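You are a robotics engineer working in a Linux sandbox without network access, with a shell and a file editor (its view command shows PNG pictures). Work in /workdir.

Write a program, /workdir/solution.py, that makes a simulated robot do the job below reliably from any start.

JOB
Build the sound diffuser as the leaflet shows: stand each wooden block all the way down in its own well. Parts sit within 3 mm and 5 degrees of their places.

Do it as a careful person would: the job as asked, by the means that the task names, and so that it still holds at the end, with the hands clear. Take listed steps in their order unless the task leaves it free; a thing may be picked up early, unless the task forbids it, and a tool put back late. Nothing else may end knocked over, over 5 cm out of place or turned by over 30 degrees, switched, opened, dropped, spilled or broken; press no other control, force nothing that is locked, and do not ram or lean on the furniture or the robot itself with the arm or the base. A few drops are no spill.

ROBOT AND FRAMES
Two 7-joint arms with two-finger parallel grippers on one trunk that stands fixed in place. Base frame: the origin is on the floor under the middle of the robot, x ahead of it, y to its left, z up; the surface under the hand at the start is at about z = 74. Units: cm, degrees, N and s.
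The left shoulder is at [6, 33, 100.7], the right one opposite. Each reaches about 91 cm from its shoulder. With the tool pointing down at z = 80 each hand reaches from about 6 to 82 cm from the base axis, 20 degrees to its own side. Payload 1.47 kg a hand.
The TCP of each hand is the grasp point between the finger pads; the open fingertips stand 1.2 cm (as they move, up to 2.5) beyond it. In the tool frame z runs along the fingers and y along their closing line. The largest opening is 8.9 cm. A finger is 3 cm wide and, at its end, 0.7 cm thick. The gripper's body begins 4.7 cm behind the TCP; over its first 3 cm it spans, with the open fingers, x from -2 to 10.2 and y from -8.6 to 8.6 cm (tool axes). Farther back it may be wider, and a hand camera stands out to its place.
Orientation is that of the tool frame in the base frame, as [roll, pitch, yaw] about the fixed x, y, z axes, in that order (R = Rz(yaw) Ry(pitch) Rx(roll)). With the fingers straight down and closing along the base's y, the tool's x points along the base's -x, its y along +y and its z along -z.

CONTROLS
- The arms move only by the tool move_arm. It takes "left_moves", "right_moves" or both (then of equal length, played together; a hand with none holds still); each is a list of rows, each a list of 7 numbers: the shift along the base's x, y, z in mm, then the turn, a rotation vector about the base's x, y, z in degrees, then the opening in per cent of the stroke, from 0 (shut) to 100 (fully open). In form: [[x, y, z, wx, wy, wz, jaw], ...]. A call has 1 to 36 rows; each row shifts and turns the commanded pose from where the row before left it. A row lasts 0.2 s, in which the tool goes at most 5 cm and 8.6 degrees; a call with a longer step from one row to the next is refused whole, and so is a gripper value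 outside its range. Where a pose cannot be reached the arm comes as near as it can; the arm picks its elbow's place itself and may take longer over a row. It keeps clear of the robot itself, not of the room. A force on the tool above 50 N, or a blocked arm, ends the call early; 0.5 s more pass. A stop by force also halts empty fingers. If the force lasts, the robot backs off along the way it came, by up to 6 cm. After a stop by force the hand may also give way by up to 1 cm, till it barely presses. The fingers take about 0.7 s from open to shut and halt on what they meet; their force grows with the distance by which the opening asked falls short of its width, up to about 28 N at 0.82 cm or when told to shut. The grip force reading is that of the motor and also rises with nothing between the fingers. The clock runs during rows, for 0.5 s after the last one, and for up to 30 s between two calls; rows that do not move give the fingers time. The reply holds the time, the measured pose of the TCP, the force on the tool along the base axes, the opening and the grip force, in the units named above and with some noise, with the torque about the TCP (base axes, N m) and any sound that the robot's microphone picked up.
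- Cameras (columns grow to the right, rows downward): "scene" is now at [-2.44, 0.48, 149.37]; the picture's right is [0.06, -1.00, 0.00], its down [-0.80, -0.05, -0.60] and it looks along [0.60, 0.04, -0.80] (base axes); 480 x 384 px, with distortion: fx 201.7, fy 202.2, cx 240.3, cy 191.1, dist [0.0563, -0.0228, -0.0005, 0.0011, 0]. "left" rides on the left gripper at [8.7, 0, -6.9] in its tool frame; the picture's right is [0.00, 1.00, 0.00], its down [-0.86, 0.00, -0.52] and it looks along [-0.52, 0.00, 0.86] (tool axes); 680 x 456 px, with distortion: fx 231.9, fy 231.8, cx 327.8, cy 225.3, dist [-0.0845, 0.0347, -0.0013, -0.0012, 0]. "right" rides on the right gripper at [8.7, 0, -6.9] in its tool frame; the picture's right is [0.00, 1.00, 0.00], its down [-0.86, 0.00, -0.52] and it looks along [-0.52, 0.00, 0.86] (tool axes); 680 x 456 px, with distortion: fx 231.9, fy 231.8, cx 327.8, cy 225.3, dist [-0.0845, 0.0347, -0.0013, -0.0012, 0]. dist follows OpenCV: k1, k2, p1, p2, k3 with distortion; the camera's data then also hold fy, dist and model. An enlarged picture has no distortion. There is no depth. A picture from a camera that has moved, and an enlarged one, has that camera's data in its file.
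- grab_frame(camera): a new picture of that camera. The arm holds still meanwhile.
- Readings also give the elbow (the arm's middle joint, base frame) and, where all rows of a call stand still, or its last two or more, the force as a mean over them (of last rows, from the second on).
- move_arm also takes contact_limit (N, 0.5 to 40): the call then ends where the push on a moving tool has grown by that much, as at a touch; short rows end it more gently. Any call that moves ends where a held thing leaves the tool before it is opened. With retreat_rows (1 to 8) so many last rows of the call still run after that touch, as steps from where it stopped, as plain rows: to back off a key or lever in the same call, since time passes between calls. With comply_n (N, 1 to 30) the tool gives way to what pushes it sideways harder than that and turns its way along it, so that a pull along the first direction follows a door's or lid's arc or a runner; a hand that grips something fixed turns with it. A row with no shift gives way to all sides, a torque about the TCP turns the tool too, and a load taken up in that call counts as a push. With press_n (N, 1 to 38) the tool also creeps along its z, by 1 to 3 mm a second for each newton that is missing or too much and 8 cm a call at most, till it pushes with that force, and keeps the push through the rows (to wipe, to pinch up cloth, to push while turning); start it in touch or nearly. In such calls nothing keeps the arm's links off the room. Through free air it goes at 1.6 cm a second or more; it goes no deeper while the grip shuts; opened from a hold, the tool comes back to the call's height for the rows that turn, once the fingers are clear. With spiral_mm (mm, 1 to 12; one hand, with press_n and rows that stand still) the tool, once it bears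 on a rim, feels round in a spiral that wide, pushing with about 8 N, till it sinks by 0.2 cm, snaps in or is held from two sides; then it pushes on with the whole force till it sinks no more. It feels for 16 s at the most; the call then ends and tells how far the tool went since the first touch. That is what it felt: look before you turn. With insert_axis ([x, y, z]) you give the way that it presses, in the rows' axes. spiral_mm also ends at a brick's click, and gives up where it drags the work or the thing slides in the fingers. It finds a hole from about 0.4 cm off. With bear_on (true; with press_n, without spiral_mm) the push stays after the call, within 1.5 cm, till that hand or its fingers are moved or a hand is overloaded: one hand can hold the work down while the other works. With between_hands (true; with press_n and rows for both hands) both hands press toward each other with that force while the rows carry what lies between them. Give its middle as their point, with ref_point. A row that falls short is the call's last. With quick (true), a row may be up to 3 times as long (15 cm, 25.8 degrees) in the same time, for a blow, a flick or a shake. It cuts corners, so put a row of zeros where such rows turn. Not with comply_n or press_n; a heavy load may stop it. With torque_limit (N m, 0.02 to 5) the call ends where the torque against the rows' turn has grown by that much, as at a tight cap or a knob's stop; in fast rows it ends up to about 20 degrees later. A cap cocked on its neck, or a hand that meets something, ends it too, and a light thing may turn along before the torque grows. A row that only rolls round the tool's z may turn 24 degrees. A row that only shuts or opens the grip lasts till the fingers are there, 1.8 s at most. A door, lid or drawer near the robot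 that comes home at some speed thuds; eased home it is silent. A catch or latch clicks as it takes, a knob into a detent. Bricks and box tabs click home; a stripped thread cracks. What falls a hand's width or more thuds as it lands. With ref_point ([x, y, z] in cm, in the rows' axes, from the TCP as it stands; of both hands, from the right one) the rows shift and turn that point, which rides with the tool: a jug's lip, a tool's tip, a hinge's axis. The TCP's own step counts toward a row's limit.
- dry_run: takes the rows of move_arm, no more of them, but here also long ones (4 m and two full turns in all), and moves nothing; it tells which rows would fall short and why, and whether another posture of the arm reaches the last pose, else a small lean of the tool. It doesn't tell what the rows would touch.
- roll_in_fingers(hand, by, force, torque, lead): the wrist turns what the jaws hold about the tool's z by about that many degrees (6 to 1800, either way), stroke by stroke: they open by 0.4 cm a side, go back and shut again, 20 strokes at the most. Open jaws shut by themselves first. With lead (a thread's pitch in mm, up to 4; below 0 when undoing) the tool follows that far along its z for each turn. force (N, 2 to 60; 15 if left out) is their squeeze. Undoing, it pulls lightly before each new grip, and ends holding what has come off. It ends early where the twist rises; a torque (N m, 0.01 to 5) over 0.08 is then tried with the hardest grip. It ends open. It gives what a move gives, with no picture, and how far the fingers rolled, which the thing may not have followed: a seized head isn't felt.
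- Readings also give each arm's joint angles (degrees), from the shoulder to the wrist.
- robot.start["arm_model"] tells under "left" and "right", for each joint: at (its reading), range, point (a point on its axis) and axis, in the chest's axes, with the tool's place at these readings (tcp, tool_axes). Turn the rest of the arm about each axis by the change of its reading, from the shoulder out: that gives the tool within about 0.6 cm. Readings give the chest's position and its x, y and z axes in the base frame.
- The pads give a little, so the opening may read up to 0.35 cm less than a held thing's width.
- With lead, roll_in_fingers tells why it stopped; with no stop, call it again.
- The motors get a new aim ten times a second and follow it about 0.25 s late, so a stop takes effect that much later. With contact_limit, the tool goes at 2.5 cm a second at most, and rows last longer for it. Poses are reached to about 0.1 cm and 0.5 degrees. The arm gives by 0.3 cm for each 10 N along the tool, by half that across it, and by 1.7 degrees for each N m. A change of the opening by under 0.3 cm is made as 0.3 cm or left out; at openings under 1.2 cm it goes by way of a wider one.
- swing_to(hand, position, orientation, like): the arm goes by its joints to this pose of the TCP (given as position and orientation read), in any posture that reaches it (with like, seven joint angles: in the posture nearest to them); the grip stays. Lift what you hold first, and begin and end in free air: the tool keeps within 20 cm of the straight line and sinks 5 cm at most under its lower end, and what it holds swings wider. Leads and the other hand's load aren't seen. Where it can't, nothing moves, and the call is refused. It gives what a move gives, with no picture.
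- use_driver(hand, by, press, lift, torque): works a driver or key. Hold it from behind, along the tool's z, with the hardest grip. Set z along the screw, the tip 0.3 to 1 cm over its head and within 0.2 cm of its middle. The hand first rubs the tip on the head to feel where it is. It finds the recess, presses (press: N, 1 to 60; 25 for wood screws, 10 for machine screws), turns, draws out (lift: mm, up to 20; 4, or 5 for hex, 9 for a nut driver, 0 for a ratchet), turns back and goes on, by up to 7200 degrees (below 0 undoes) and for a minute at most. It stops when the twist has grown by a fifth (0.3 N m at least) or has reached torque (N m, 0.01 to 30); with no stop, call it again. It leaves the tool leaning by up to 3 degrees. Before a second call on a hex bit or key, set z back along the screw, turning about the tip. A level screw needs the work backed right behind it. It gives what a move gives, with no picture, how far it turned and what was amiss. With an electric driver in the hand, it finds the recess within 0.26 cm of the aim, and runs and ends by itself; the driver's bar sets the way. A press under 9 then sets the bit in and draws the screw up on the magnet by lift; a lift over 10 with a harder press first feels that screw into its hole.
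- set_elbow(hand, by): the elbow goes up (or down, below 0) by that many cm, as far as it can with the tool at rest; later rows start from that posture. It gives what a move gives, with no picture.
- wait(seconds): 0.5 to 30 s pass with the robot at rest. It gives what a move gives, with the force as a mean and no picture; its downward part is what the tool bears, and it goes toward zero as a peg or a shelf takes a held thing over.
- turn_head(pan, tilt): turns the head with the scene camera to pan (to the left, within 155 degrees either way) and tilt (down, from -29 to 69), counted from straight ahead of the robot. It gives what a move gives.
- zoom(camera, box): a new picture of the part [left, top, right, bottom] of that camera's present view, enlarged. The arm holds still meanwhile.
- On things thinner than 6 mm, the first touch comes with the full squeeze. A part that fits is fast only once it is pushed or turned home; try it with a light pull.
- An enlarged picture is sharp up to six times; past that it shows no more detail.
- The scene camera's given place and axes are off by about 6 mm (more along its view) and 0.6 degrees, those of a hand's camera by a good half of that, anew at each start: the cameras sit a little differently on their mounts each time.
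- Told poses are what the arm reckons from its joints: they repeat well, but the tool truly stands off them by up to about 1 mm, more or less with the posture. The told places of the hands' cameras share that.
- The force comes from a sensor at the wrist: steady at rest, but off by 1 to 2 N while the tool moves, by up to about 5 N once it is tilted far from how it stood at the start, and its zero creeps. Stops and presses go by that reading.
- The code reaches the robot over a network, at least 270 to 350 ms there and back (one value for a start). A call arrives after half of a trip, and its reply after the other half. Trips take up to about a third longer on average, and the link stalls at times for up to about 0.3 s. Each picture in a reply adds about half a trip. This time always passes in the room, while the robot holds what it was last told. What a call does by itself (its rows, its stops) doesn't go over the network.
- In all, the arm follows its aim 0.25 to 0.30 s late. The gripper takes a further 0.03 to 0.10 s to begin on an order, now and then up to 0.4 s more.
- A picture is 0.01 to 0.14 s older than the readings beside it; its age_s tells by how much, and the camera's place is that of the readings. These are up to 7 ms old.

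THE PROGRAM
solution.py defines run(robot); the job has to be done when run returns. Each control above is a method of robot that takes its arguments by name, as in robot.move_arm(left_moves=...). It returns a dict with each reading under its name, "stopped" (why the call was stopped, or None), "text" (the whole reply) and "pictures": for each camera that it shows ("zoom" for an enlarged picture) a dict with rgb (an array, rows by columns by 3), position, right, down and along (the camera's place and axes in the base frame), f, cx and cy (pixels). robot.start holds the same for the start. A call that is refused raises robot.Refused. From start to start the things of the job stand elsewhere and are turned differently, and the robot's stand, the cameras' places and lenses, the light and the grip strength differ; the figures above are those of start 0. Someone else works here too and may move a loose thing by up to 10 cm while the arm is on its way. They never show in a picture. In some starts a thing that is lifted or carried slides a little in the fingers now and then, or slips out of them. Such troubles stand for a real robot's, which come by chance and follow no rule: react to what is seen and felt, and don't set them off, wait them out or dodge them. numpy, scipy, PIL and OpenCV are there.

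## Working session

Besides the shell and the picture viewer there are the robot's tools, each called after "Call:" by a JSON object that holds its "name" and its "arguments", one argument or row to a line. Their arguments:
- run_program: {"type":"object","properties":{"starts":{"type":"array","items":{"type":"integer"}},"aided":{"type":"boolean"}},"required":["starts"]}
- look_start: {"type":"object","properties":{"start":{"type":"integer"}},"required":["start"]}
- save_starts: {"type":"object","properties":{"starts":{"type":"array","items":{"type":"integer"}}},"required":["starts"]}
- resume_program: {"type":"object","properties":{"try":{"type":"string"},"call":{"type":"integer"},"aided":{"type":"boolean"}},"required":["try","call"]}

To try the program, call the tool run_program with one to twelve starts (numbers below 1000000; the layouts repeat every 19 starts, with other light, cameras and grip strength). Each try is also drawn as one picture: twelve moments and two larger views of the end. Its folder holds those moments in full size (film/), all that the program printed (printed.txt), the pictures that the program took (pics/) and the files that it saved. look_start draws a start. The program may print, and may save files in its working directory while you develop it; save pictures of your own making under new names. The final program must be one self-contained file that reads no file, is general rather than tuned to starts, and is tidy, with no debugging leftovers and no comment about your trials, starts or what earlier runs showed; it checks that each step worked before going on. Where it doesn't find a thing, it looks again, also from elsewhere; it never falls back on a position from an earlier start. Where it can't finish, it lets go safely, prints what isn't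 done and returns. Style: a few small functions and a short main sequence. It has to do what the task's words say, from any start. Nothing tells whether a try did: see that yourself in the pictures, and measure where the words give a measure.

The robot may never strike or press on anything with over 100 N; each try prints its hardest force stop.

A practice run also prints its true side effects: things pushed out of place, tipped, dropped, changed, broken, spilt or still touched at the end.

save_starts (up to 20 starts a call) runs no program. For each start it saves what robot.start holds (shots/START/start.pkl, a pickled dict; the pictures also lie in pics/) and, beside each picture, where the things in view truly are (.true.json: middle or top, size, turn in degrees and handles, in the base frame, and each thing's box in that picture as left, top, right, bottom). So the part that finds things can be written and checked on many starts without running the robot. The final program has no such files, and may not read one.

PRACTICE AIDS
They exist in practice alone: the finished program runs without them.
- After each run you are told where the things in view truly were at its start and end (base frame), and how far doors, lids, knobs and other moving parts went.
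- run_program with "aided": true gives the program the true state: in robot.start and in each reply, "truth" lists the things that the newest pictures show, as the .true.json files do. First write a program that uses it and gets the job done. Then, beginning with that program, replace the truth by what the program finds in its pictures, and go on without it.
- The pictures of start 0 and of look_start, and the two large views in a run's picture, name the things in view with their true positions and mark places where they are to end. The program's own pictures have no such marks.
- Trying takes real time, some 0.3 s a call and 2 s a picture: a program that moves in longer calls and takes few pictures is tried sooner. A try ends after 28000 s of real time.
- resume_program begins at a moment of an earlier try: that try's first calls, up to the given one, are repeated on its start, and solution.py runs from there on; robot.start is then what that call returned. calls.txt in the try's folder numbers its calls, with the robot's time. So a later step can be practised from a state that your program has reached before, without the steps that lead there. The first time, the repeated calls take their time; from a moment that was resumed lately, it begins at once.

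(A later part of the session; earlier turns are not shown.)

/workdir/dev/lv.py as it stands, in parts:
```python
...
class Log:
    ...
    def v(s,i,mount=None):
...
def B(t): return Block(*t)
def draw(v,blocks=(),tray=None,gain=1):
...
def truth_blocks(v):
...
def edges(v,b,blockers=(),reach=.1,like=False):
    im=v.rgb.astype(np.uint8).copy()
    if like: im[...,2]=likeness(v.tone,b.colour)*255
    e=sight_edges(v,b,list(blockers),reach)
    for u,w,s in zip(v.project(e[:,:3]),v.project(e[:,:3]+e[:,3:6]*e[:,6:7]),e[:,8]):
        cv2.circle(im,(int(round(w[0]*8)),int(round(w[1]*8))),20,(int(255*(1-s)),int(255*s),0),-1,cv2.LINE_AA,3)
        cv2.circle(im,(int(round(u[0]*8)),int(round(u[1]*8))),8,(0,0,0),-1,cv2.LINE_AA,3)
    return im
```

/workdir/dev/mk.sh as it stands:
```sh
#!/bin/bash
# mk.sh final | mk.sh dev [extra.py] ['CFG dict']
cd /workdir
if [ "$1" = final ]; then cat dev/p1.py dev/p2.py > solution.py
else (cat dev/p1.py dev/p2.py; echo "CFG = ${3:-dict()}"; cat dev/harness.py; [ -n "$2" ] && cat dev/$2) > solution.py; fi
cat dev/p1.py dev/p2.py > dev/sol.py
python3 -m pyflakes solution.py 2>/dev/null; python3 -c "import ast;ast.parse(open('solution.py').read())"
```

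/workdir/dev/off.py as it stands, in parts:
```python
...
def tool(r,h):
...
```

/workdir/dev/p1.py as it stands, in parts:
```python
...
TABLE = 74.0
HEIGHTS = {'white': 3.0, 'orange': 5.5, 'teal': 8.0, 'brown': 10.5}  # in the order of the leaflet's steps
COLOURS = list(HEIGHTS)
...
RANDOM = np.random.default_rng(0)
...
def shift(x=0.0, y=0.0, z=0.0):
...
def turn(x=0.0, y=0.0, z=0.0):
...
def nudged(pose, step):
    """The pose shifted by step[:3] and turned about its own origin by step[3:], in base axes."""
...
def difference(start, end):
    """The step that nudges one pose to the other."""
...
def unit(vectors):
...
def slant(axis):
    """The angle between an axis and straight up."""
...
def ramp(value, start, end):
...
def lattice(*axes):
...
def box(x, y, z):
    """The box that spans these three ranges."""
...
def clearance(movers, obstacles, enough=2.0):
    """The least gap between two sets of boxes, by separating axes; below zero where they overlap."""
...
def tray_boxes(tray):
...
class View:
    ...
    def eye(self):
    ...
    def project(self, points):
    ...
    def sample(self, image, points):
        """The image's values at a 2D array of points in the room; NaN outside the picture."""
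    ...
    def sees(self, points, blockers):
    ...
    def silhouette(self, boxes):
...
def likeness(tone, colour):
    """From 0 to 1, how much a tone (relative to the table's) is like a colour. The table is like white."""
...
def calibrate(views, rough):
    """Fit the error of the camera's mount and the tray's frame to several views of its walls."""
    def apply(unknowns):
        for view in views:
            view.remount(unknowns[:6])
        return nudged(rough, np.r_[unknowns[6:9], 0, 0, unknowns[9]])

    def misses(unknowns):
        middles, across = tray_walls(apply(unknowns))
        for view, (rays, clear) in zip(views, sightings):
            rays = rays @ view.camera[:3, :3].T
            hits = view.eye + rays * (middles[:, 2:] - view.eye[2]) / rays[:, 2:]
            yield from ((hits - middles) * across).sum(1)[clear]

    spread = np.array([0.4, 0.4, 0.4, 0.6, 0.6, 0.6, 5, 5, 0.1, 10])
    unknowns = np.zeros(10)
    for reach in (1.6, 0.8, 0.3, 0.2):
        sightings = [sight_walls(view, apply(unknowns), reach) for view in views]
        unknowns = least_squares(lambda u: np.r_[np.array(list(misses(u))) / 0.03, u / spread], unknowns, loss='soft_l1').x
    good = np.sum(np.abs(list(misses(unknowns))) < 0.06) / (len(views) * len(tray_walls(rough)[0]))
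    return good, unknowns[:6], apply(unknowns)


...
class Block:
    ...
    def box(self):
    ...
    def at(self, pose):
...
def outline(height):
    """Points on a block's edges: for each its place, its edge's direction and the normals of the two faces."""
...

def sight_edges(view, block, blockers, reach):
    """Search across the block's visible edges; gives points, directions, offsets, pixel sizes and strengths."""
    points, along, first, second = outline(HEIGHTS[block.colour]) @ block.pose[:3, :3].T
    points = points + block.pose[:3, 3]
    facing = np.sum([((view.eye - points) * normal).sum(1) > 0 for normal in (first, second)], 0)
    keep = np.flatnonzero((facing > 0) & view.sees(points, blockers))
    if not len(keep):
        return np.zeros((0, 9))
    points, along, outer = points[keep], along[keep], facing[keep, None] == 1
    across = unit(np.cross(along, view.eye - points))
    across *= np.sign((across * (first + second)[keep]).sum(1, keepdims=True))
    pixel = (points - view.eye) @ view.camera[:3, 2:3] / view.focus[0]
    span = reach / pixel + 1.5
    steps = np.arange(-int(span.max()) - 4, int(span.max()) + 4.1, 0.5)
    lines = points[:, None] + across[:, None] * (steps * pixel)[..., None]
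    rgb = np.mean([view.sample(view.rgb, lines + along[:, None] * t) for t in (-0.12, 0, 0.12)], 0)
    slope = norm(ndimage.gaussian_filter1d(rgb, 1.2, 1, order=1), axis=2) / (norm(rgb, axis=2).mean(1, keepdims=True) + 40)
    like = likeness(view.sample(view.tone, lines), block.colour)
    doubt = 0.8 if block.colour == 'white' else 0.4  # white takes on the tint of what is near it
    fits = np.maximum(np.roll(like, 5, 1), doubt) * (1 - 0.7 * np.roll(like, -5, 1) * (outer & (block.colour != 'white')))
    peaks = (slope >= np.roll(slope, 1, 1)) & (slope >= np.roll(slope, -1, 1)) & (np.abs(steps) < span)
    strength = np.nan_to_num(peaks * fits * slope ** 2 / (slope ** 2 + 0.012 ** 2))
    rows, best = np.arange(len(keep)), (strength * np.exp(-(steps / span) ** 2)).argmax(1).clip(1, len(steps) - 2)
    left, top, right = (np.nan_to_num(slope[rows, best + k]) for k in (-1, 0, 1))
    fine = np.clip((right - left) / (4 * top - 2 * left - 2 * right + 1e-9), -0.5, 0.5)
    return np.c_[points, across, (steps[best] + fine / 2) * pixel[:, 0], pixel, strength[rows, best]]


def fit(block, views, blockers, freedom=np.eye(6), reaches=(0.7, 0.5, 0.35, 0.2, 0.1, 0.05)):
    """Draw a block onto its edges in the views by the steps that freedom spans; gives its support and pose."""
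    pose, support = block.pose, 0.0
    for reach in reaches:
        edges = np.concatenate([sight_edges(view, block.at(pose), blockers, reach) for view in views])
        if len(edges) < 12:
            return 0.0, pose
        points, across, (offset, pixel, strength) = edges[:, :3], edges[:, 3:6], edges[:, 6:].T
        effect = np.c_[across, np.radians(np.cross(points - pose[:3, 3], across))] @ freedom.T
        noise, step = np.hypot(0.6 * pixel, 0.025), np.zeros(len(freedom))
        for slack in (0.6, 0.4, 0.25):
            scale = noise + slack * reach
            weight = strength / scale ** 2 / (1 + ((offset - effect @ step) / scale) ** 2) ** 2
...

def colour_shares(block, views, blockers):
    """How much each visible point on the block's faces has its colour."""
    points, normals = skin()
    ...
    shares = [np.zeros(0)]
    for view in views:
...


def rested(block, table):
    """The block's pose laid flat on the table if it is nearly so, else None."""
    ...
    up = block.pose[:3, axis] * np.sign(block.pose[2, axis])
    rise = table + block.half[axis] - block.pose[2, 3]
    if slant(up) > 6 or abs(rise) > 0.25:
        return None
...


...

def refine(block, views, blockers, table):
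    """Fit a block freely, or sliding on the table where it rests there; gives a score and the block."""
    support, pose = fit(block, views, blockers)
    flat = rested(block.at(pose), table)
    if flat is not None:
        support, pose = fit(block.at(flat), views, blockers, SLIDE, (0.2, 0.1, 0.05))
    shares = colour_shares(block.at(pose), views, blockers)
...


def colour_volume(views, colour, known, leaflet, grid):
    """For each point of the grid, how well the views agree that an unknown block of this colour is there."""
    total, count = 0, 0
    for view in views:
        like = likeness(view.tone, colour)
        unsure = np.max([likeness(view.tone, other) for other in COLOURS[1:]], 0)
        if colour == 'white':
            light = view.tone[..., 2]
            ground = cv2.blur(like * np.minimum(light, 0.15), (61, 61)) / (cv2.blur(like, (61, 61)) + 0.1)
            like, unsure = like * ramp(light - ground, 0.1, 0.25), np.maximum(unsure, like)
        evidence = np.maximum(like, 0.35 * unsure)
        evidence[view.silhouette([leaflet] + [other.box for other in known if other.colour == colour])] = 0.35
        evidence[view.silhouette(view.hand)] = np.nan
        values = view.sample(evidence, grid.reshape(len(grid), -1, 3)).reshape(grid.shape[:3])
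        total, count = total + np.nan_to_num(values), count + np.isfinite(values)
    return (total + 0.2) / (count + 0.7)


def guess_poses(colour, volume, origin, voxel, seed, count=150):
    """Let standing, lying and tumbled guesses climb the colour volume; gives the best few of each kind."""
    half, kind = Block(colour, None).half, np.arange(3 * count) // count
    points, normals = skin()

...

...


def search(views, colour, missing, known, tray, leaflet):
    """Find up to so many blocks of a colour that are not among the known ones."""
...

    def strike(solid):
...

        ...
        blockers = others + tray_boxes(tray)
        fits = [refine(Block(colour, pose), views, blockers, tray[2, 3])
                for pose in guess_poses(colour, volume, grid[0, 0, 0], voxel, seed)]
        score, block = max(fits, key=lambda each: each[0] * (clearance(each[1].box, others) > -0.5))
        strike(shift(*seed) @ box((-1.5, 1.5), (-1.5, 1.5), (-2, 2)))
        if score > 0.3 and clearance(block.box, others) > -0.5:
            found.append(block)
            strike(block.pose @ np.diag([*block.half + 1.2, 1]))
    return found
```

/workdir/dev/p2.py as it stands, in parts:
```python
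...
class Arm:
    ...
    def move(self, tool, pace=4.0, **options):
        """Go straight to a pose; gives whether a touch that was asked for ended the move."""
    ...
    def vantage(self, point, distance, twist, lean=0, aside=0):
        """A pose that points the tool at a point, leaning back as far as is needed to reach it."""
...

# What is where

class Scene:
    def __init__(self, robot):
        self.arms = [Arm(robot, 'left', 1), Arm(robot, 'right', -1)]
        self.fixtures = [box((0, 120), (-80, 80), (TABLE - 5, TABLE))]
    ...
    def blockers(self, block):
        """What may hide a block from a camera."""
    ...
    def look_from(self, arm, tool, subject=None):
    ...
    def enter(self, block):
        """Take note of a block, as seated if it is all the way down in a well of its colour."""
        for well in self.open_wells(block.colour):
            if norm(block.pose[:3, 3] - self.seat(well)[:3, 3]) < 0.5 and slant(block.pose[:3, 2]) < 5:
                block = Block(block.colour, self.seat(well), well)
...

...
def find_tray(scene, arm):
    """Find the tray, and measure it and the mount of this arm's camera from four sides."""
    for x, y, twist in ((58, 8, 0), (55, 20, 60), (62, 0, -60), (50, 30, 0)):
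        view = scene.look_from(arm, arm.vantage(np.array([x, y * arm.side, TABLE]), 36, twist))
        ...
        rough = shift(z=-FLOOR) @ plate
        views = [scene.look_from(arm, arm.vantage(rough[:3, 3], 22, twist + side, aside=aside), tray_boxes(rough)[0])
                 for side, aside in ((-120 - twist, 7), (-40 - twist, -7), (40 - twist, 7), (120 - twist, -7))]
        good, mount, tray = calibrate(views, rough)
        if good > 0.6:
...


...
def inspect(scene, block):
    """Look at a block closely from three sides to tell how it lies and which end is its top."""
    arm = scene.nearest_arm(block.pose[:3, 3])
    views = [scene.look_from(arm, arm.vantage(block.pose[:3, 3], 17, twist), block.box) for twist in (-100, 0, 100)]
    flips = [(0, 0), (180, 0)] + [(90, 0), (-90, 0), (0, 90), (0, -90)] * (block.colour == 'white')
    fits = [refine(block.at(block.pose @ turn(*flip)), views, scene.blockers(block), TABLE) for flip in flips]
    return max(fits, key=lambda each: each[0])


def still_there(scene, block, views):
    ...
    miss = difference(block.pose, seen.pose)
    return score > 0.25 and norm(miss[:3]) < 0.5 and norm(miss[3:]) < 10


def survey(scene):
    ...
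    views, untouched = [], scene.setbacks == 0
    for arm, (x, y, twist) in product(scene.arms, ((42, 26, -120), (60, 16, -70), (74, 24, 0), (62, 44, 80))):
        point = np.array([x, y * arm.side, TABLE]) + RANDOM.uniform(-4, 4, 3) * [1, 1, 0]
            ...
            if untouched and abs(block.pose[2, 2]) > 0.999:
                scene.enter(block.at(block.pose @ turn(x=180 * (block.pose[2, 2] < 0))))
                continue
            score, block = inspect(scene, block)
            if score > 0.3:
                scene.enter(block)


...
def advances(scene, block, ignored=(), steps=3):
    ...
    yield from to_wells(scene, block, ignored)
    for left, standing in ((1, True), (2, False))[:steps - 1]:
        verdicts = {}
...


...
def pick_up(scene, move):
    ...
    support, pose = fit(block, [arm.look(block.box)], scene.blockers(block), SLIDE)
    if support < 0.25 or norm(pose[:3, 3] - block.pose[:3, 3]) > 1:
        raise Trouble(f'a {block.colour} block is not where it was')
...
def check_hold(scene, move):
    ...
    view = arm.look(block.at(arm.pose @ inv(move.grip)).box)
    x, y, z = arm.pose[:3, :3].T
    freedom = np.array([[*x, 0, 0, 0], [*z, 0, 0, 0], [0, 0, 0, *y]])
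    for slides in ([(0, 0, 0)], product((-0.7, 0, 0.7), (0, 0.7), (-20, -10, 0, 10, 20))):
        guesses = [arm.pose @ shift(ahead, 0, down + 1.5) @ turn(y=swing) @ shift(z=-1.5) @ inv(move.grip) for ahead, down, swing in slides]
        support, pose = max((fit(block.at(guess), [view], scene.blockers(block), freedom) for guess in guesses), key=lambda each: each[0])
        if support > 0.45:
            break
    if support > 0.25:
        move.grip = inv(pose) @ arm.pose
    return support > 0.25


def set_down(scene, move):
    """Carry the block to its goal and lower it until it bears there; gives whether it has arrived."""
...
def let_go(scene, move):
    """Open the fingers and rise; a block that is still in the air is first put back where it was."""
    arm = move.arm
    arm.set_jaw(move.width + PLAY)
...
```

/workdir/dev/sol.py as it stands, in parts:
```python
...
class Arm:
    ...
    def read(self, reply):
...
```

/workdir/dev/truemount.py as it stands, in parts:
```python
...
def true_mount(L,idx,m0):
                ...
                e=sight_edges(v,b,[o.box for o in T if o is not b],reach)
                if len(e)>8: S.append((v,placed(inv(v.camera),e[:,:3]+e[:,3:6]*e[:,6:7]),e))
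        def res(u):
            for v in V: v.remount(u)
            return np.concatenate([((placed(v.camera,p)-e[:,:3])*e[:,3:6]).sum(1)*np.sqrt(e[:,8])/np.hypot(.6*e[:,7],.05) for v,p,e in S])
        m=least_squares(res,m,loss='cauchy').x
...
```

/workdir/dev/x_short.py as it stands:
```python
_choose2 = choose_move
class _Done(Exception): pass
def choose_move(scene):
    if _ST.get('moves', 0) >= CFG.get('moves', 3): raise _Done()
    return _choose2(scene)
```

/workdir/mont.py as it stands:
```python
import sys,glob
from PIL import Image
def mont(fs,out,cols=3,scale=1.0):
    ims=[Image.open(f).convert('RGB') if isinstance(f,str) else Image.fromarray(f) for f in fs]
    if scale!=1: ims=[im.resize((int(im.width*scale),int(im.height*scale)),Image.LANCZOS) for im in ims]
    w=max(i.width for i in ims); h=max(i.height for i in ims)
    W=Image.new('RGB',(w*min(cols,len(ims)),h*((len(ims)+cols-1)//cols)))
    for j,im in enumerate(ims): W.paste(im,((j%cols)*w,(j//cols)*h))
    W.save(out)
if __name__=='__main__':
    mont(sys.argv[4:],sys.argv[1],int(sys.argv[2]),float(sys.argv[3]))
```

View /tmp/a.png

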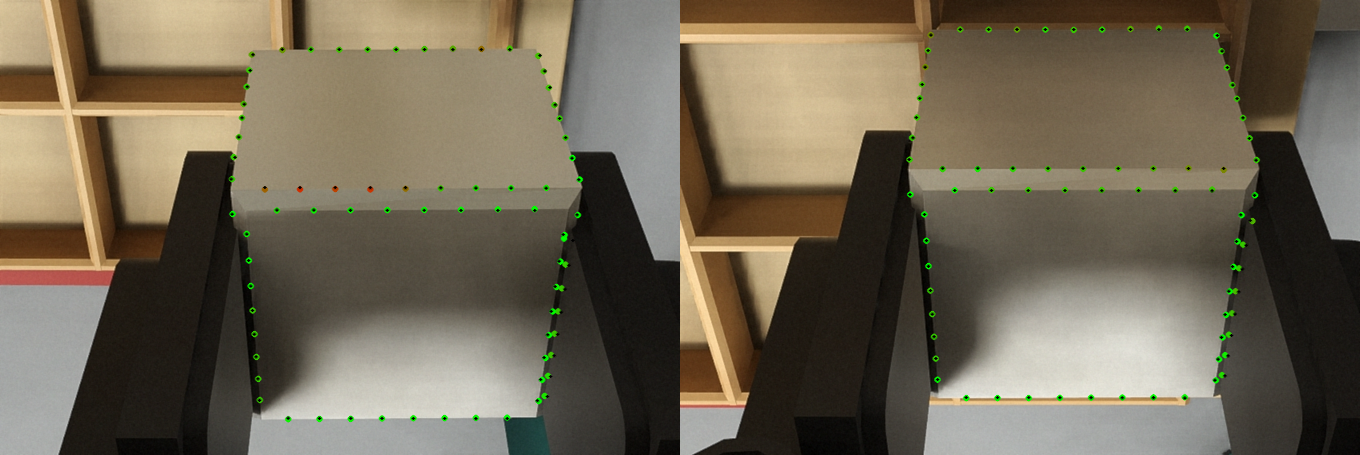

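```bash
cd /workdir; python3 - <<'E'
s=open('dev/p1.py').read()
a=s.index("def sight_edges"); b=s.index("def colour_shares")
s=s[:a]+'''def sight_edges(view, block, blockers, reach):
    """Search across the block's visible edges; gives for each point its place, the direction across the edge,
    a pixel's size there, and the offsets and strengths of the five best steps in brightness."""
    points, along, first, second = outline(HEIGHTS[block.colour]) @ block.pose[:3, :3].T
    points = points + block.pose[:3, 3]
    facing = np.sum([((view.eye - points) * normal).sum(1) > 0 for normal in (first, second)], 0)
    keep = np.flatnonzero((facing > 0) & view.sees(points, blockers))
    if not len(keep):
        return np.zeros((0, 17))
    points, along, outer = points[keep], along[keep], facing[keep, None] == 1
    across = unit(np.cross(along, view.eye - points))
    across *= np.sign((across * (first + second)[keep]).sum(1, keepdims=True))
    pixel = (points - view.eye) @ view.camera[:3, 2:3] / view.focus[0]
    span = reach / pixel + 1.5
    steps = np.arange(-int(span.max()) - 4, int(span.max()) + 4.1, 0.5)
    lines = points[:, None] + across[:, None] * (steps * pixel)[..., None]
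    rgb = np.mean([view.sample(view.rgb, lines + along[:, None] * t) for t in (-0.12, 0, 0.12)], 0)
    slope = norm(ndimage.gaussian_filter1d(rgb, 1.2, 1, order=1), axis=2) / (norm(rgb, axis=2).mean(1, keepdims=True) + 40)
    like = likeness(view.sample(view.tone, lines), block.colour)
    if block.colour == 'white':  # it takes on the tint of what is near, and the table is like it
        fits = np.maximum(np.roll(like, 5, 1), 0.8)
    else:
        fits = np.maximum(np.roll(like, 5, 1), 0.4) * (1 - 0.6 * np.roll(like, -5, 1) * outer)
    left, right = np.roll(slope, 1, 1), np.roll(slope, -1, 1)
    peaks = (slope >= left) & (slope >= right) & (np.abs(steps) < span)
    strengths = np.nan_to_num(peaks * fits * slope ** 2 / (slope ** 2 + 0.012 ** 2))
    offsets = pixel * (steps + np.nan_to_num((right - left) / (8 * slope - 4 * left - 4 * right + 1e-9)).clip(-0.25, 0.25))
    best = np.argsort(-strengths * np.exp(-(steps / span) ** 2), axis=1)[:, :5]
    return np.c_[points, across, pixel, np.take_along_axis(offsets, best, 1), np.take_along_axis(strengths, best, 1)]


def fit(block, views, blockers, freedom=np.eye(6), reaches=(0.8, 0.4, 0.15), starts=40):
    """Draw a block onto its edges in the views by the steps that freedom spans; gives its support and pose."""
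    pose, sizes = block.pose, np.sqrt(freedom ** 2 @ np.repeat([1, 40 / norm(block.half)], 3) ** 2)
    for reach in reaches:
        edges = np.concatenate([sight_edges(view, block.at(pose), blockers, reach) for view in views])
        if len(edges) < 12:
            return 0.0, pose
        points, across, pixel, offsets, strengths = np.split(edges, [3, 6, 7, 12], axis=1)
        effect = np.c_[across, np.radians(np.cross(points - pose[:3, 3], across))] @ freedom.T * sizes
        steps = RANDOM.normal(0, reach, (starts, len(freedom))) * np.linspace(0, 0.6, starts)[:, None]
        for slack in (0.2, 0.12, 0.06, 0.03, 0, 0):
            scale = np.hypot(0.6 * pixel, 0.025) + slack * reach
            misses = offsets - (steps @ effect.T)[..., None]
            pulls = strengths / (1 + 0.25 * (misses / scale) ** 2) ** 3
            weighted = effect.T * (pulls.sum(2) / scale.T ** 2)[:, None]
            steps += np.linalg.solve(weighted @ effect + 4 * np.eye(len(freedom)),
                                     ((pulls * misses).sum(2) / scale.T ** 2 @ effect)[..., None])[..., 0]
        supports = pulls.max(2).mean(1)
        pose = nudged(pose, steps[supports.argmax()] * sizes @ freedom)
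    return supports.max(), pose


'''+s[b:]
s=s.replace("SLIDE, (0.2, 0.1, 0.05))","SLIDE, (0.15,))")
open('dev/p1.py','w').write(s)
s=open('dev/lv.py').read()
s=s.replace("""    for u,w,s in zip(v.project(e[:,:3]),v.project(e[:,:3]+e[:,3:6]*e[:,6:7]),e[:,8]):""","""    for u,w,s in zip(v.project(e[:,:3]),v.project(e[:,:3]+e[:,3:6]*e[:,7:8]),e[:,12]):""")
open('dev/lv.py','w').write(s)
s=open('dev/truemount.py').read()
s=s.replace("e[:,3:6]*e[:,6:7]),e))","e[:,3:6]*e[:,7:8]),e))").replace("np.sqrt(e[:,8])/np.hypot(.6*e[:,7],.05)","np.sqrt(e[:,12])/np.hypot(.6*e[:,6],.05)")
open('dev/truemount.py','w').write(s)
E
dev/mk.sh dev x_short.py; python3 - <<'E'
import sys,time; sys.path.insert(0,'dev')
from lv import *
L=Log('009_start0'); ims=[]
m=np.array([-0.19,-0.49,0.62,0.18,-0.39,-0.05])
for i in (43,44,45,46,47,48,61,62,63,64):
    e=[e for e in L.events if e[0]=='hold' and e[1]==i][0]; v=L.v(i,m)
    b=Block('white',v.tool@inv(e[3])); x,y,z=v.tool[:3,:3].T
    F=np.array([[*x,0,0,0],[*z,0,0,0],[0,0,0,*y],[*y,0,0,0]]); t0=time.time()
    R=[fit(b.at(v.tool@shift(a,0,d+1.5)@turn(y=s)@shift(z=-1.5)@inv(e[3])),[v],[],F) for a,d,s in product((0,-.4,.4),(0,.4,-.4),(0,-8,8))]
    sc,p=max(R,key=lambda r:r[0])
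    t=min(truth_blocks(v),key=lambda t:norm(t.pose[:3,3]-p[:3,3]))
    print(i,round(R[0][0],2),round(sc,2),sum(norm(r[1][:3,3]-p[:3,3])<.07 for r in R),p[:3,3]-t.pose[:3,3],slant(p[:3,2]).round(1),[ (q['tilt']) for q in v.truth if norm(q['centre']-p[:3,3])<1],(time.time()-t0)/27)
for idx,mm in((range(14,22),None),):
    V=[L.v(i,m if L.views[i]['arm']=='right' else np.array([-0.07,0.05,0.15,-0.06,-0.3,-0.09])) for i in idx]
    T={tuple(t.pose[:3,3]):t for v in V for t in truth_blocks(v)}; T=list(T.values()); t0=time.time()
    for t in T:
        sc,p=fit(t.at(nudged(t.pose,np.r_[RANDOM.normal(0,.3,3),RANDOM.normal(0,5,3)])),V,[o.box for o in T if o is not t]); print(t.colour,round(sc,2),difference(t.pose,p))
    print((time.time()-t0)/len(T))
E
```

```text
43 0.7 0.7 27 [0.07 0.02 0.06] 0.1 [1] 0.022298909999706126
44 0.71 0.72 24 [ 0.12 -0.01  0.05] 1.5 [2] 0.02137366047611943
45 0.7 0.7 24 [0.11 0.03 0.07] 4.2 [4] 0.02244224371733489
46 0.76 0.76 23 [ 0.1  -0.03  0.07] 2.8 [3] 0.021659303594518592
47 0.68 0.68 16 [0.06 0.   0.1 ] 4.1 [4] 0.020567063932065612
48 0.72 0.73 23 [0.13 0.03 0.11] 3.3 [3] 0.020791504118177626
61 0.75 0.75 26 [0.1  0.02 0.07] 0.7 [1] 0.020620893549036096
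62 0.75 0.76 26 [0.15 0.07 0.14] 1.6 [2] 0.020507724196822556
63 0.73 0.73 25 [0.1  0.01 0.07] 4.3 [4] 0.019880974734271015
64 0.82 0.82 23 [0.1  0.03 0.04] 2.5 [2] 0.02106032548127351
white 0.61 [-0.05 -0.07 -0.07 -0.82 -0.71 -0.63]
white 0.59 [-0.06  0.13 -0.16  0.96 -0.44  0.14]
white 0.67 [-0.03  0.11 -0.06  0.67  0.49 -0.06]
white 0.62 [-0.13  0.2  -0.11  4.46  2.72  1.01]
white 0.63 [-0.12 -0.11 -0.04 -1.32  0.56  0.22]
orange 0.61 [-0.02 -0.06  0.02 -0.34 -0.17 -0.06]
orange 0.71 [-0.09 -0.08  0.05 -0.75 -0.19 -0.55]
orange 0.67 [-0.03 -0.05  0.02 -0.72 -0.27  0.2 ]
orange 0.74 [-0.04  0.01 -0.01 -0.49 -0.45 -0.36]
orange 0.68 [ 0.    0.09 -0.06 -0.16 -0.2   0.58]
teal 0.68 [ 0.03  0.03 -0.11 -0.22  0.08  0.35]
teal 0.71 [-0.07 -0.09  0.01 -0.4  -0.72 -0.01]
teal 0.7 [-0.06 -0.03 -0.06 -0.37 -0.05  0.11]
teal 0.71 [-0.05  0.08 -0.02 -0.23 -0.13  0.14]
brown 0.71 [-0.03  0.06 -0.05  0.05  0.11  0.13]
brown 0.68 [ 0.01  0.05 -0.02 -0.18 -0.36 -0.29]
0.10717371106147766
```

```bash
cd /workdir; python3 - <<'E'
s=open('dev/p2.py').read()
s=s.replace("""        views = [scene.look_from(arm, arm.vantage(rough[:3, 3], 22, twist + side, aside=aside), tray_boxes(rough)[0])
                 for side, aside in ((-120 - twist, 7), (-40 - twist, -7), (40 - twist, 7), (120 - twist, -7))]
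""","""        views = [scene.look_from(arm, arm.vantage(rough[:3, 3], *station), tray_boxes(rough)[0]) for station in TRAY_STATIONS]
""")
s=s.replace('''from four sides."""
    for x, y, twist''','''from all sides, near and far."""
    for x, y, twist''')
s=s.replace("# What is where\n","""# What is where

TRAY_STATIONS = [(36, -110, 0, 8), (36, 0, 0, -8), (36, 110, 0, 8), (16, 120, 0, 0), (16, 40, 0, 5), (16, -40, 0, -5), (16, -120, 0, 0)]

""")
s=s.replace('to tell how it lies and which end is its top."""','to tell how it lies."""')
s=s.replace("""    flips = [(0, 0), (180, 0)] + [(90, 0), (-90, 0), (0, 90), (0, -90)] * (block.colour == 'white')
""","""    flips = [(0, 0), (90, 0), (0, 90)] if block.colour == 'white' else [(0, 0)]
""")
s=s.replace("""                scene.enter(block.at(block.pose @ turn(x=180 * (block.pose[2, 2] < 0))))
""","""                scene.enter(block)
""")
s=s.replace("""        \"\"\"Take note of a block, as seated if it is all the way down in a well of its colour.\"\"\"
""","""        \"\"\"Take note of a block, as seated if it is all the way down in a well of its colour.\"\"\"
        block = block.at(block.pose @ turn(x=180 * (block.pose[2, 2] < 0)))
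""")
a=s.index("    x, y, z = arm.pose[:3, :3].T\n"); b=s.index("def set_down")
s=s[:a]+'''    x, y, z = arm.pose[:3, :3].T
    freedom = np.array([[*x, 0, 0, 0], [*y, 0, 0, 0], [*z, 0, 0, 0], [0, 0, 0, *y]])
    guesses = [arm.pose @ shift(z=1.5 + sunk) @ turn(y=swing) @ shift(z=-1.5) @ inv(move.grip)
               for sunk, swing in product((0, 0.8), (0, -6, 6, -15, 15, -28, 28))]
    support, pose = max((fit(block.at(guess), [view], scene.blockers(block), freedom) for guess in guesses), key=lambda each: each[0])
    if support > 0.4:
        move.grip = inv(pose) @ arm.pose
    return support > 0.4


'''+s[b:]
s=s.replace('''    """Open the fingers and rise; a block that is still in the air is first put back where it was."""
''','')
s=s.replace("if support < 0.25 or norm(pose","if support < 0.4 or norm(pose").replace("return score > 0.25 and","return score > 0.35 and").replace("if score > 0.3:\n                scene.enter","if score > 0.4:\n                scene.enter")
s=s.replace("for left, standing in ((1, True), (2, False))[:steps - 1]:","for left, standing in ((1, True), (2, False))[:steps - 1]:")
open('dev/p2.py','w').write(s)
s=open('dev/p1.py').read()
s=s.replace("if score > 0.3 and clearance","if score > 0.35 and clearance")
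open('dev/p1.py','w').write(s)
E
dev/mk.sh dev x_short.py; python3 - <<'E'
import sys,time; sys.path.insert(0,'dev')
from lv import *
L=Log('009_start0')
m=np.array([-0.19,-0.49,0.62,0.18,-0.39,-0.05])
ref=sol.refine; R=[]
def rf(b,*a):
    r=ref(b,*a); R.append(r); return r
sol.refine=rf
for idx in (range(14,22),range(31,39)):
    V=[L.v(i,m if L.views[i]['arm']=='right' else np.array([-0.07,0.05,0.15,-0.06,-0.3,-0.09])) for i in idx]
    known=[];t0=time.time()
    for c,n in zip(COLOURS[::-1],(4,4,5,6)):
        R.clear(); f=search(V,c,n,known,L.tray,L.leaflet); known+=f
        print(c,len(R),[(b.pose[:3,3].round(1).tolist(),round(abs(b.pose[2,2]),2).item(),[round(r[0],2).item() for r in R if r[1] is b]) for b in f])
    print(time.time()-t0)
E
```

```text
brown 40 [([61.1, -10.0, 79.3], 1.0, [0.65]), ([65.4, 26.5, 79.3], 1.0, [0.65]), ([71.7, 18.5, 79.3], 1.0, [0.61]), ([59.4, 43.2, 79.3], 1.0, [0.62])]
teal 40 [([44.3, -7.6, 78.1], 1.0, [0.64]), ([37.7, -25.0, 78.1], 1.0, [0.68]), ([43.7, 15.6, 78.1], 1.0, [0.71]), ([75.7, 29.7, 78.1], 1.0, [0.65])]
orange 59 [([52.8, 37.3, 76.8], 1.0, [0.44]), ([32.2, 33.9, 76.8], 1.0, [0.55]), ([67.6, -27.4, 76.8], 1.0, [0.55]), ([58.2, -33.6, 76.8], 1.0, [0.58]), ([42.1, -14.3, 76.8], 1.0, [0.44])]
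white 143 [([48.7, -23.9, 75.6], 1.0, [0.64]), ([68.3, -15.3, 75.6], 1.0, [0.64]), ([46.2, 34.1, 75.6], 1.0, [0.67]), ([67.8, 42.1, 75.6], 1.0, [0.6])]
48.747761964797974
brown 42 [([61.0, -9.9, 79.3], 1.0, [0.64]), ([65.4, 26.5, 79.3], 1.0, [0.67]), ([59.4, 43.2, 79.3], 1.0, [0.66]), ([71.7, 18.5, 79.3], 1.0, [0.66])]
teal 40 [([37.7, -25.0, 78.1], 1.0, [0.71]), ([43.6, 15.6, 78.1], 1.0, [0.69]), ([44.2, -7.6, 78.1], 1.0, [0.65]), ([75.7, 29.7, 78.1], 1.0, [0.68])]
orange 62 [([67.5, -27.4, 76.8], 1.0, [0.56]), ([58.2, -33.6, 76.8], 1.0, [0.59]), ([52.8, 37.3, 76.8], 1.0, [0.45]), ([32.2, 33.9, 76.8], 1.0, [0.56]), ([42.1, -14.2, 76.8], 1.0, [0.49])]
white 143 [([68.3, -15.3, 75.6], 1.0, [0.59]), ([48.7, -23.9, 75.6], 1.0, [0.68]), ([33.0, 0.2, 75.9], 0.0, [0.66]), ([46.2, 34.2, 75.6], 1.0, [0.66])]
49.15278172492981
```

```bash
cd /workdir; python3 - <<'E'
import sys,time; sys.path.insert(0,'dev')
from lv import *
L=Log('009_start0')
mont([draw(L.v(i),[Block('white',shift(60.6,51.3,75.5)@turn(z=-55))]) for i in range(14,22)],'/tmp/a.png',3,0.8)
E
```

```text
(no output)
```

View /tmp/a.png

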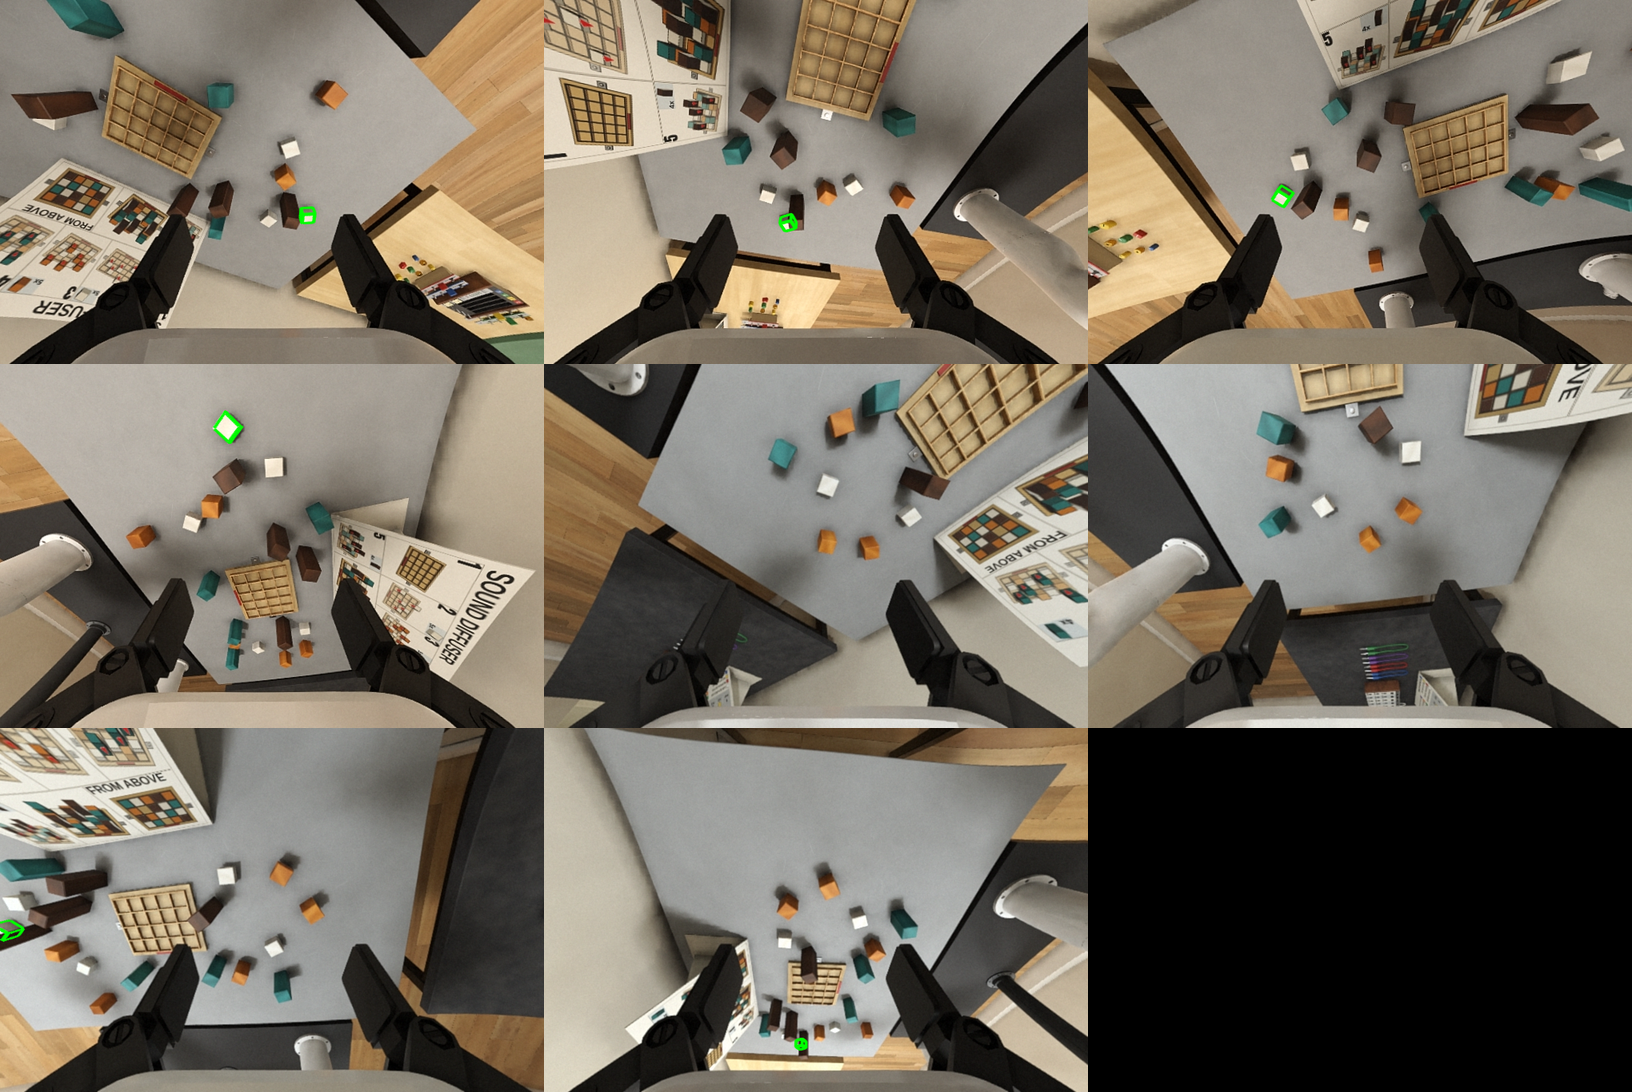

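```bash
cd /workdir; cat > /tmp/s.py <<'E'
import sys,time; sys.path.insert(0,'/workdir/dev')
from lv import *
L=Log('009_start0')
V=[L.v(i) for i in range(14,22)]
known=[B(t) for e in L.events[:3] for t in e[5]]
voxel=.6; tray=L.tray
grid = tray[:3, 3] + lattice(np.arange(-42, 42, voxel), np.arange(-64, 64, voxel), np.arange(-voxel, 17, voxel))
for col in ('white','orange','brown','teal'):
    t0=time.time(); volume=colour_volume(V,col,[k for k in known if k.colour!=col],L.leaflet,grid); volume[...,0]=0
    seeds = ndimage.uniform_filter(volume, (5, 5, 3)); out=[]
    for k in range(9):
        s=grid.reshape(-1,3)[seeds.argmax()]; out.append((s.round(0).astype(int).tolist(),round(float(seeds.max()),2))); seeds[norm((grid-s)[...,:2],axis=-1)<4]=0
    print(col,round(time.time()-t0,1),out)
E
python3 /tmp/s.py
```

```text
white 0.9 [([48, -24, 76], 0.9), ([68, -15, 77], 0.86), ([46, 34, 76], 0.86), ([68, 42, 77], 0.81), ([21, -14, 75], 0.78), ([21, -9, 75], 0.75), ([26, 37, 79], 0.74), ([29, 34, 81], 0.73), ([24, 41, 77], 0.72)]
orange 0.8 [([53, 37, 77], 0.92), ([68, -27, 77], 0.91), ([32, 34, 77], 0.91), ([58, -33, 76], 0.9), ([42, -14, 76], 0.79), ([47, 31, 91], 0.47), ([51, 41, 75], 0.47), ([28, 34, 75], 0.44), ([36, 33, 79], 0.44)]
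brown 0.8 [([61, -10, 79], 0.93), ([65, 27, 82], 0.93), ([60, 43, 78], 0.92), ([72, 19, 82], 0.91), ([59, 48, 76], 0.57), ([72, 15, 79], 0.53), ([60, 39, 81], 0.51), ([72, 23, 81], 0.5), ([59, 53, 75], 0.49)]
teal 0.7 [([44, -8, 78], 0.93), ([37, -25, 76], 0.92), ([44, 16, 78], 0.89), ([75, 30, 81], 0.85), ([41, -23, 81], 0.56), ([75, 26, 82], 0.52), ([41, -13, 76], 0.49), ([35, -29, 75], 0.49), ([75, 21, 84], 0.47)]
```

```bash
cd /workdir; python3 - <<'E'
s=open('dev/p1.py').read()
a=s.index("def colour_volume"); b=s.index("def guess_poses")
s=s[:a]+'''def colour_volume(views, colour, known, leaflet, grid):
    """For each point of a grid over the table, how well the views agree that an unknown block of this colour is there."""
    total, count = 0, 0
    for view in views:
        like = likeness(view.tone, colour)
        unsure = np.max([likeness(view.tone, other) for other in COLOURS[1:]], 0)
        if colour == 'white':
            light = view.tone[..., 2]
            ground = cv2.blur(like * np.minimum(light, 0.15), (61, 61)) / (cv2.blur(like, (61, 61)) + 0.1)
            like, unsure = like * ramp(light - ground, 0.1, 0.25), np.maximum(unsure, like)
        evidence = np.maximum(like, 0.35 * unsure)
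        evidence[view.silhouette([leaflet] + [other.box for other in known if other.colour == colour])] = 0.35
        weight = np.where(view.silhouette([leaflet] + [other.box for other in known]) & (evidence <= 0.35), 0.3, 1)
        image = np.dstack([evidence * weight, weight]).astype(np.float32) * ~view.silhouette(view.hand)[..., None]
        values = np.nan_to_num(view.sample(image, grid.reshape(len(grid), -1, 3))).reshape(*grid.shape[:3], 2)
        behind = view.eye[:2] + (grid - view.eye)[..., :2] * (view.eye[2] - TABLE) / (view.eye[2] - grid[..., 2:])
        values[((behind < grid[0, 0, 0, :2]) | (behind > grid[-1, -1, 0, :2])).any(-1)] *= 0.2
        total, count = total + values[..., 0], count + values[..., 1]
    return (total + 0.2) / (count + 0.7)


'''+s[b:]
s=s.replace("""        fits = [refine(Block(colour, pose), views, blockers, tray[2, 3])
                for pose in guess_poses(colour, volume, grid[0, 0, 0], voxel, seed)]
        score, block = max(fits, key=lambda each: each[0] * (clearance(each[1].box, others) > -0.5))
        strike(shift(*seed) @ box((-1.5, 1.5), (-1.5, 1.5), (-2, 2)))
        if score > 0.35 and clearance(block.box, others) > -0.5:
            found.append(block)
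""","""        best, block = 0.35, None
        for pose in guess_poses(colour, volume, grid[0, 0, 0], voxel, seed):
            score, fitted = refine(Block(colour, pose), views, blockers)
            if score > best and clearance(fitted.box, others + [leaflet]) > -1:
                best, block = score, fitted
            if best > 0.55:
                break
        strike(shift(*seed) @ box((-2, 2), (-2, 2), (-3, 3)))
        if block:
            found.append(block)
""")
s=s.replace("def rested(block, table):","def rested(block):").replace("rise = table + block.half","rise = TABLE + block.half").replace("def refine(block, views, blockers, table):","def refine(block, views, blockers):").replace("rested(block.at(pose), table)","rested(block.at(pose))")
s=s.replace("abs(rise) > 0.25","abs(rise) > 0.3")
s=s.replace("np.r_[unknowns[6:9], 0, 0, unknowns[9]])","np.r_[unknowns[6:8], 0, 0, 0, unknowns[8]])").replace("5, 5, 0.1, 10])","5, 5, 10])").replace("unknowns = np.zeros(10)","unknowns = np.zeros(9)")
open('dev/p1.py','w').write(s)
s=open('dev/p2.py').read()
s=s.replace("scene.blockers(block), TABLE)","scene.blockers(block))")
s=s.replace("((42, 26, -120), (60, 16, -70), (74, 24, 0), (62, 44, 80))):","SURVEY_STATIONS):")
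s=s.replace("TRAY_STATIONS = [","SURVEY_STATIONS = [(42, 44, 30), (62, 46, 80), (74, 24, 0), (60, 12, -60), (42, 18, -115)]  # x, y and twist\nTRAY_STATIONS = [",1)
open('dev/p2.py','w').write(s)
E
dev/mk.sh dev x_short.py "dict(moves=30)"; python3 /tmp/s.py
```

```text
white 1.5 [([48, -24, 76], 0.9), ([68, -15, 76], 0.89), ([68, 42, 77], 0.87), ([46, 34, 76], 0.86), ([21, -14, 75], 0.78), ([61, 52, 76], 0.77), ([21, -9, 75], 0.75), ([26, 37, 79], 0.74), ([29, 34, 81], 0.73)]
orange 1.4 [([53, 37, 77], 0.92), ([68, -27, 77], 0.91), ([32, 34, 77], 0.91), ([58, -33, 76], 0.9), ([42, -14, 76], 0.86), ([51, 41, 75], 0.47), ([47, 31, 91], 0.46), ([33, 29, 91], 0.45), ([28, 34, 75], 0.44)]
brown 1.4 [([61, -10, 79], 0.93), ([65, 27, 82], 0.93), ([60, 43, 78], 0.92), ([72, 19, 76], 0.91), ([74, 30, 75], 0.58), ([59, 48, 76], 0.57), ([72, 15, 80], 0.55), ([60, 39, 81], 0.52), ([72, 23, 81], 0.51)]
teal 1.4 [([44, -8, 78], 0.93), ([37, -25, 76], 0.92), ([44, 16, 78], 0.89), ([75, 30, 81], 0.88), ([41, -13, 76], 0.61), ([41, -23, 81], 0.56), ([75, 25, 82], 0.53), ([75, 20, 85], 0.51), ([35, -29, 75], 0.49)]
```

Call:
{"name": "run_program", "arguments": {
  "starts": [0],
  "aided": true
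}}

```text
start 0: the program ran to its end; ended at 1537 s after 647 calls; force stops 0; side effects: none; picture: runs/010_start0/film.png
truly, at the start (base frame, cm): white diffuser block middle [68.4, -15.2, 75.5], turned -91.0 degrees; white diffuser block middle [67.9, 42.1, 75.5], turned -99.0 degrees; white diffuser block middle [46.2, 34.1, 75.5], turned 143.0 degrees; white diffuser block middle [60.6, 51.3, 75.5], turned -55.0 degrees; white diffuser block middle [48.8, -23.8, 75.5], turned 114.0 degrees; orange diffuser block middle [42.1, -14.2, 76.7], turned -119.0 degrees; orange diffuser block middle [58.3, -33.5, 76.7], turned 31.0 degrees; orange diffuser block middle [67.6, -27.4, 76.7], turned -126.0 degrees; orange diffuser block middle [32.2, 33.9, 76.7], turned 177.0 degrees; orange diffuser block middle [52.8, 37.2, 76.7], turned -18.0 degrees; teal diffuser block middle [75.7, 29.7, 78.0], turned -164.0 degrees; teal diffuser block middle [37.8, -24.9, 78.0], turned 14.0 degrees; teal diffuser block middle [44.3, -7.6, 78.0], turned 142.0 degrees; teal diffuser block middle [43.7, 15.5, 78.0], turned 29.0 degrees; brown diffuser block middle [71.7, 18.4, 79.2], turned 68.0 degrees; brown diffuser block middle [59.4, 43.2, 79.2], turned -72.0 degrees
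truly, at the end (base frame, cm): white diffuser block middle [60.0, 1.9, 76.7], turned -90.0 degrees; white diffuser block middle [52.0, 14.0, 76.7], turned -90.0 degrees; white diffuser block middle [64.0, 9.9, 76.7], turned -180.0 degrees; white diffuser block middle [56.0, 5.9, 76.7], turned -90.0 degrees; white diffuser block middle [56.0, -2.1, 76.7], turned 90.0 degrees; orange diffuser block middle [52.0, 2.0, 77.9], turned 0.0 degrees; orange diffuser block middle [64.0, -2.1, 77.9], turned 0.0 degrees; orange diffuser block middle [56.0, 9.9, 77.9], turned 90.0 degrees; orange diffuser block middle [60.0, 13.9, 77.9], turned 0.0 degrees; teal diffuser block middle [64.0, 13.9, 79.2], turned 180.0 degrees; teal diffuser block middle [60.0, -2.1, 79.2], turned 0.0 degrees; teal diffuser block middle [56.0, 2.0, 79.2], turned -180.0 degrees; teal diffuser block middle [52.0, 9.9, 79.2], turned 0.0 degrees; brown diffuser block middle [64.0, 1.9, 80.4], turned 0.0 degrees; brown diffuser block middle [56.0, 14.0, 80.4], turned -90.0 degrees; brown diffuser block middle [60.0, 5.9, 80.4], turned 0.0 degrees
the white block would not go down
the fingers missed the white block
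All blocks are seated.
```

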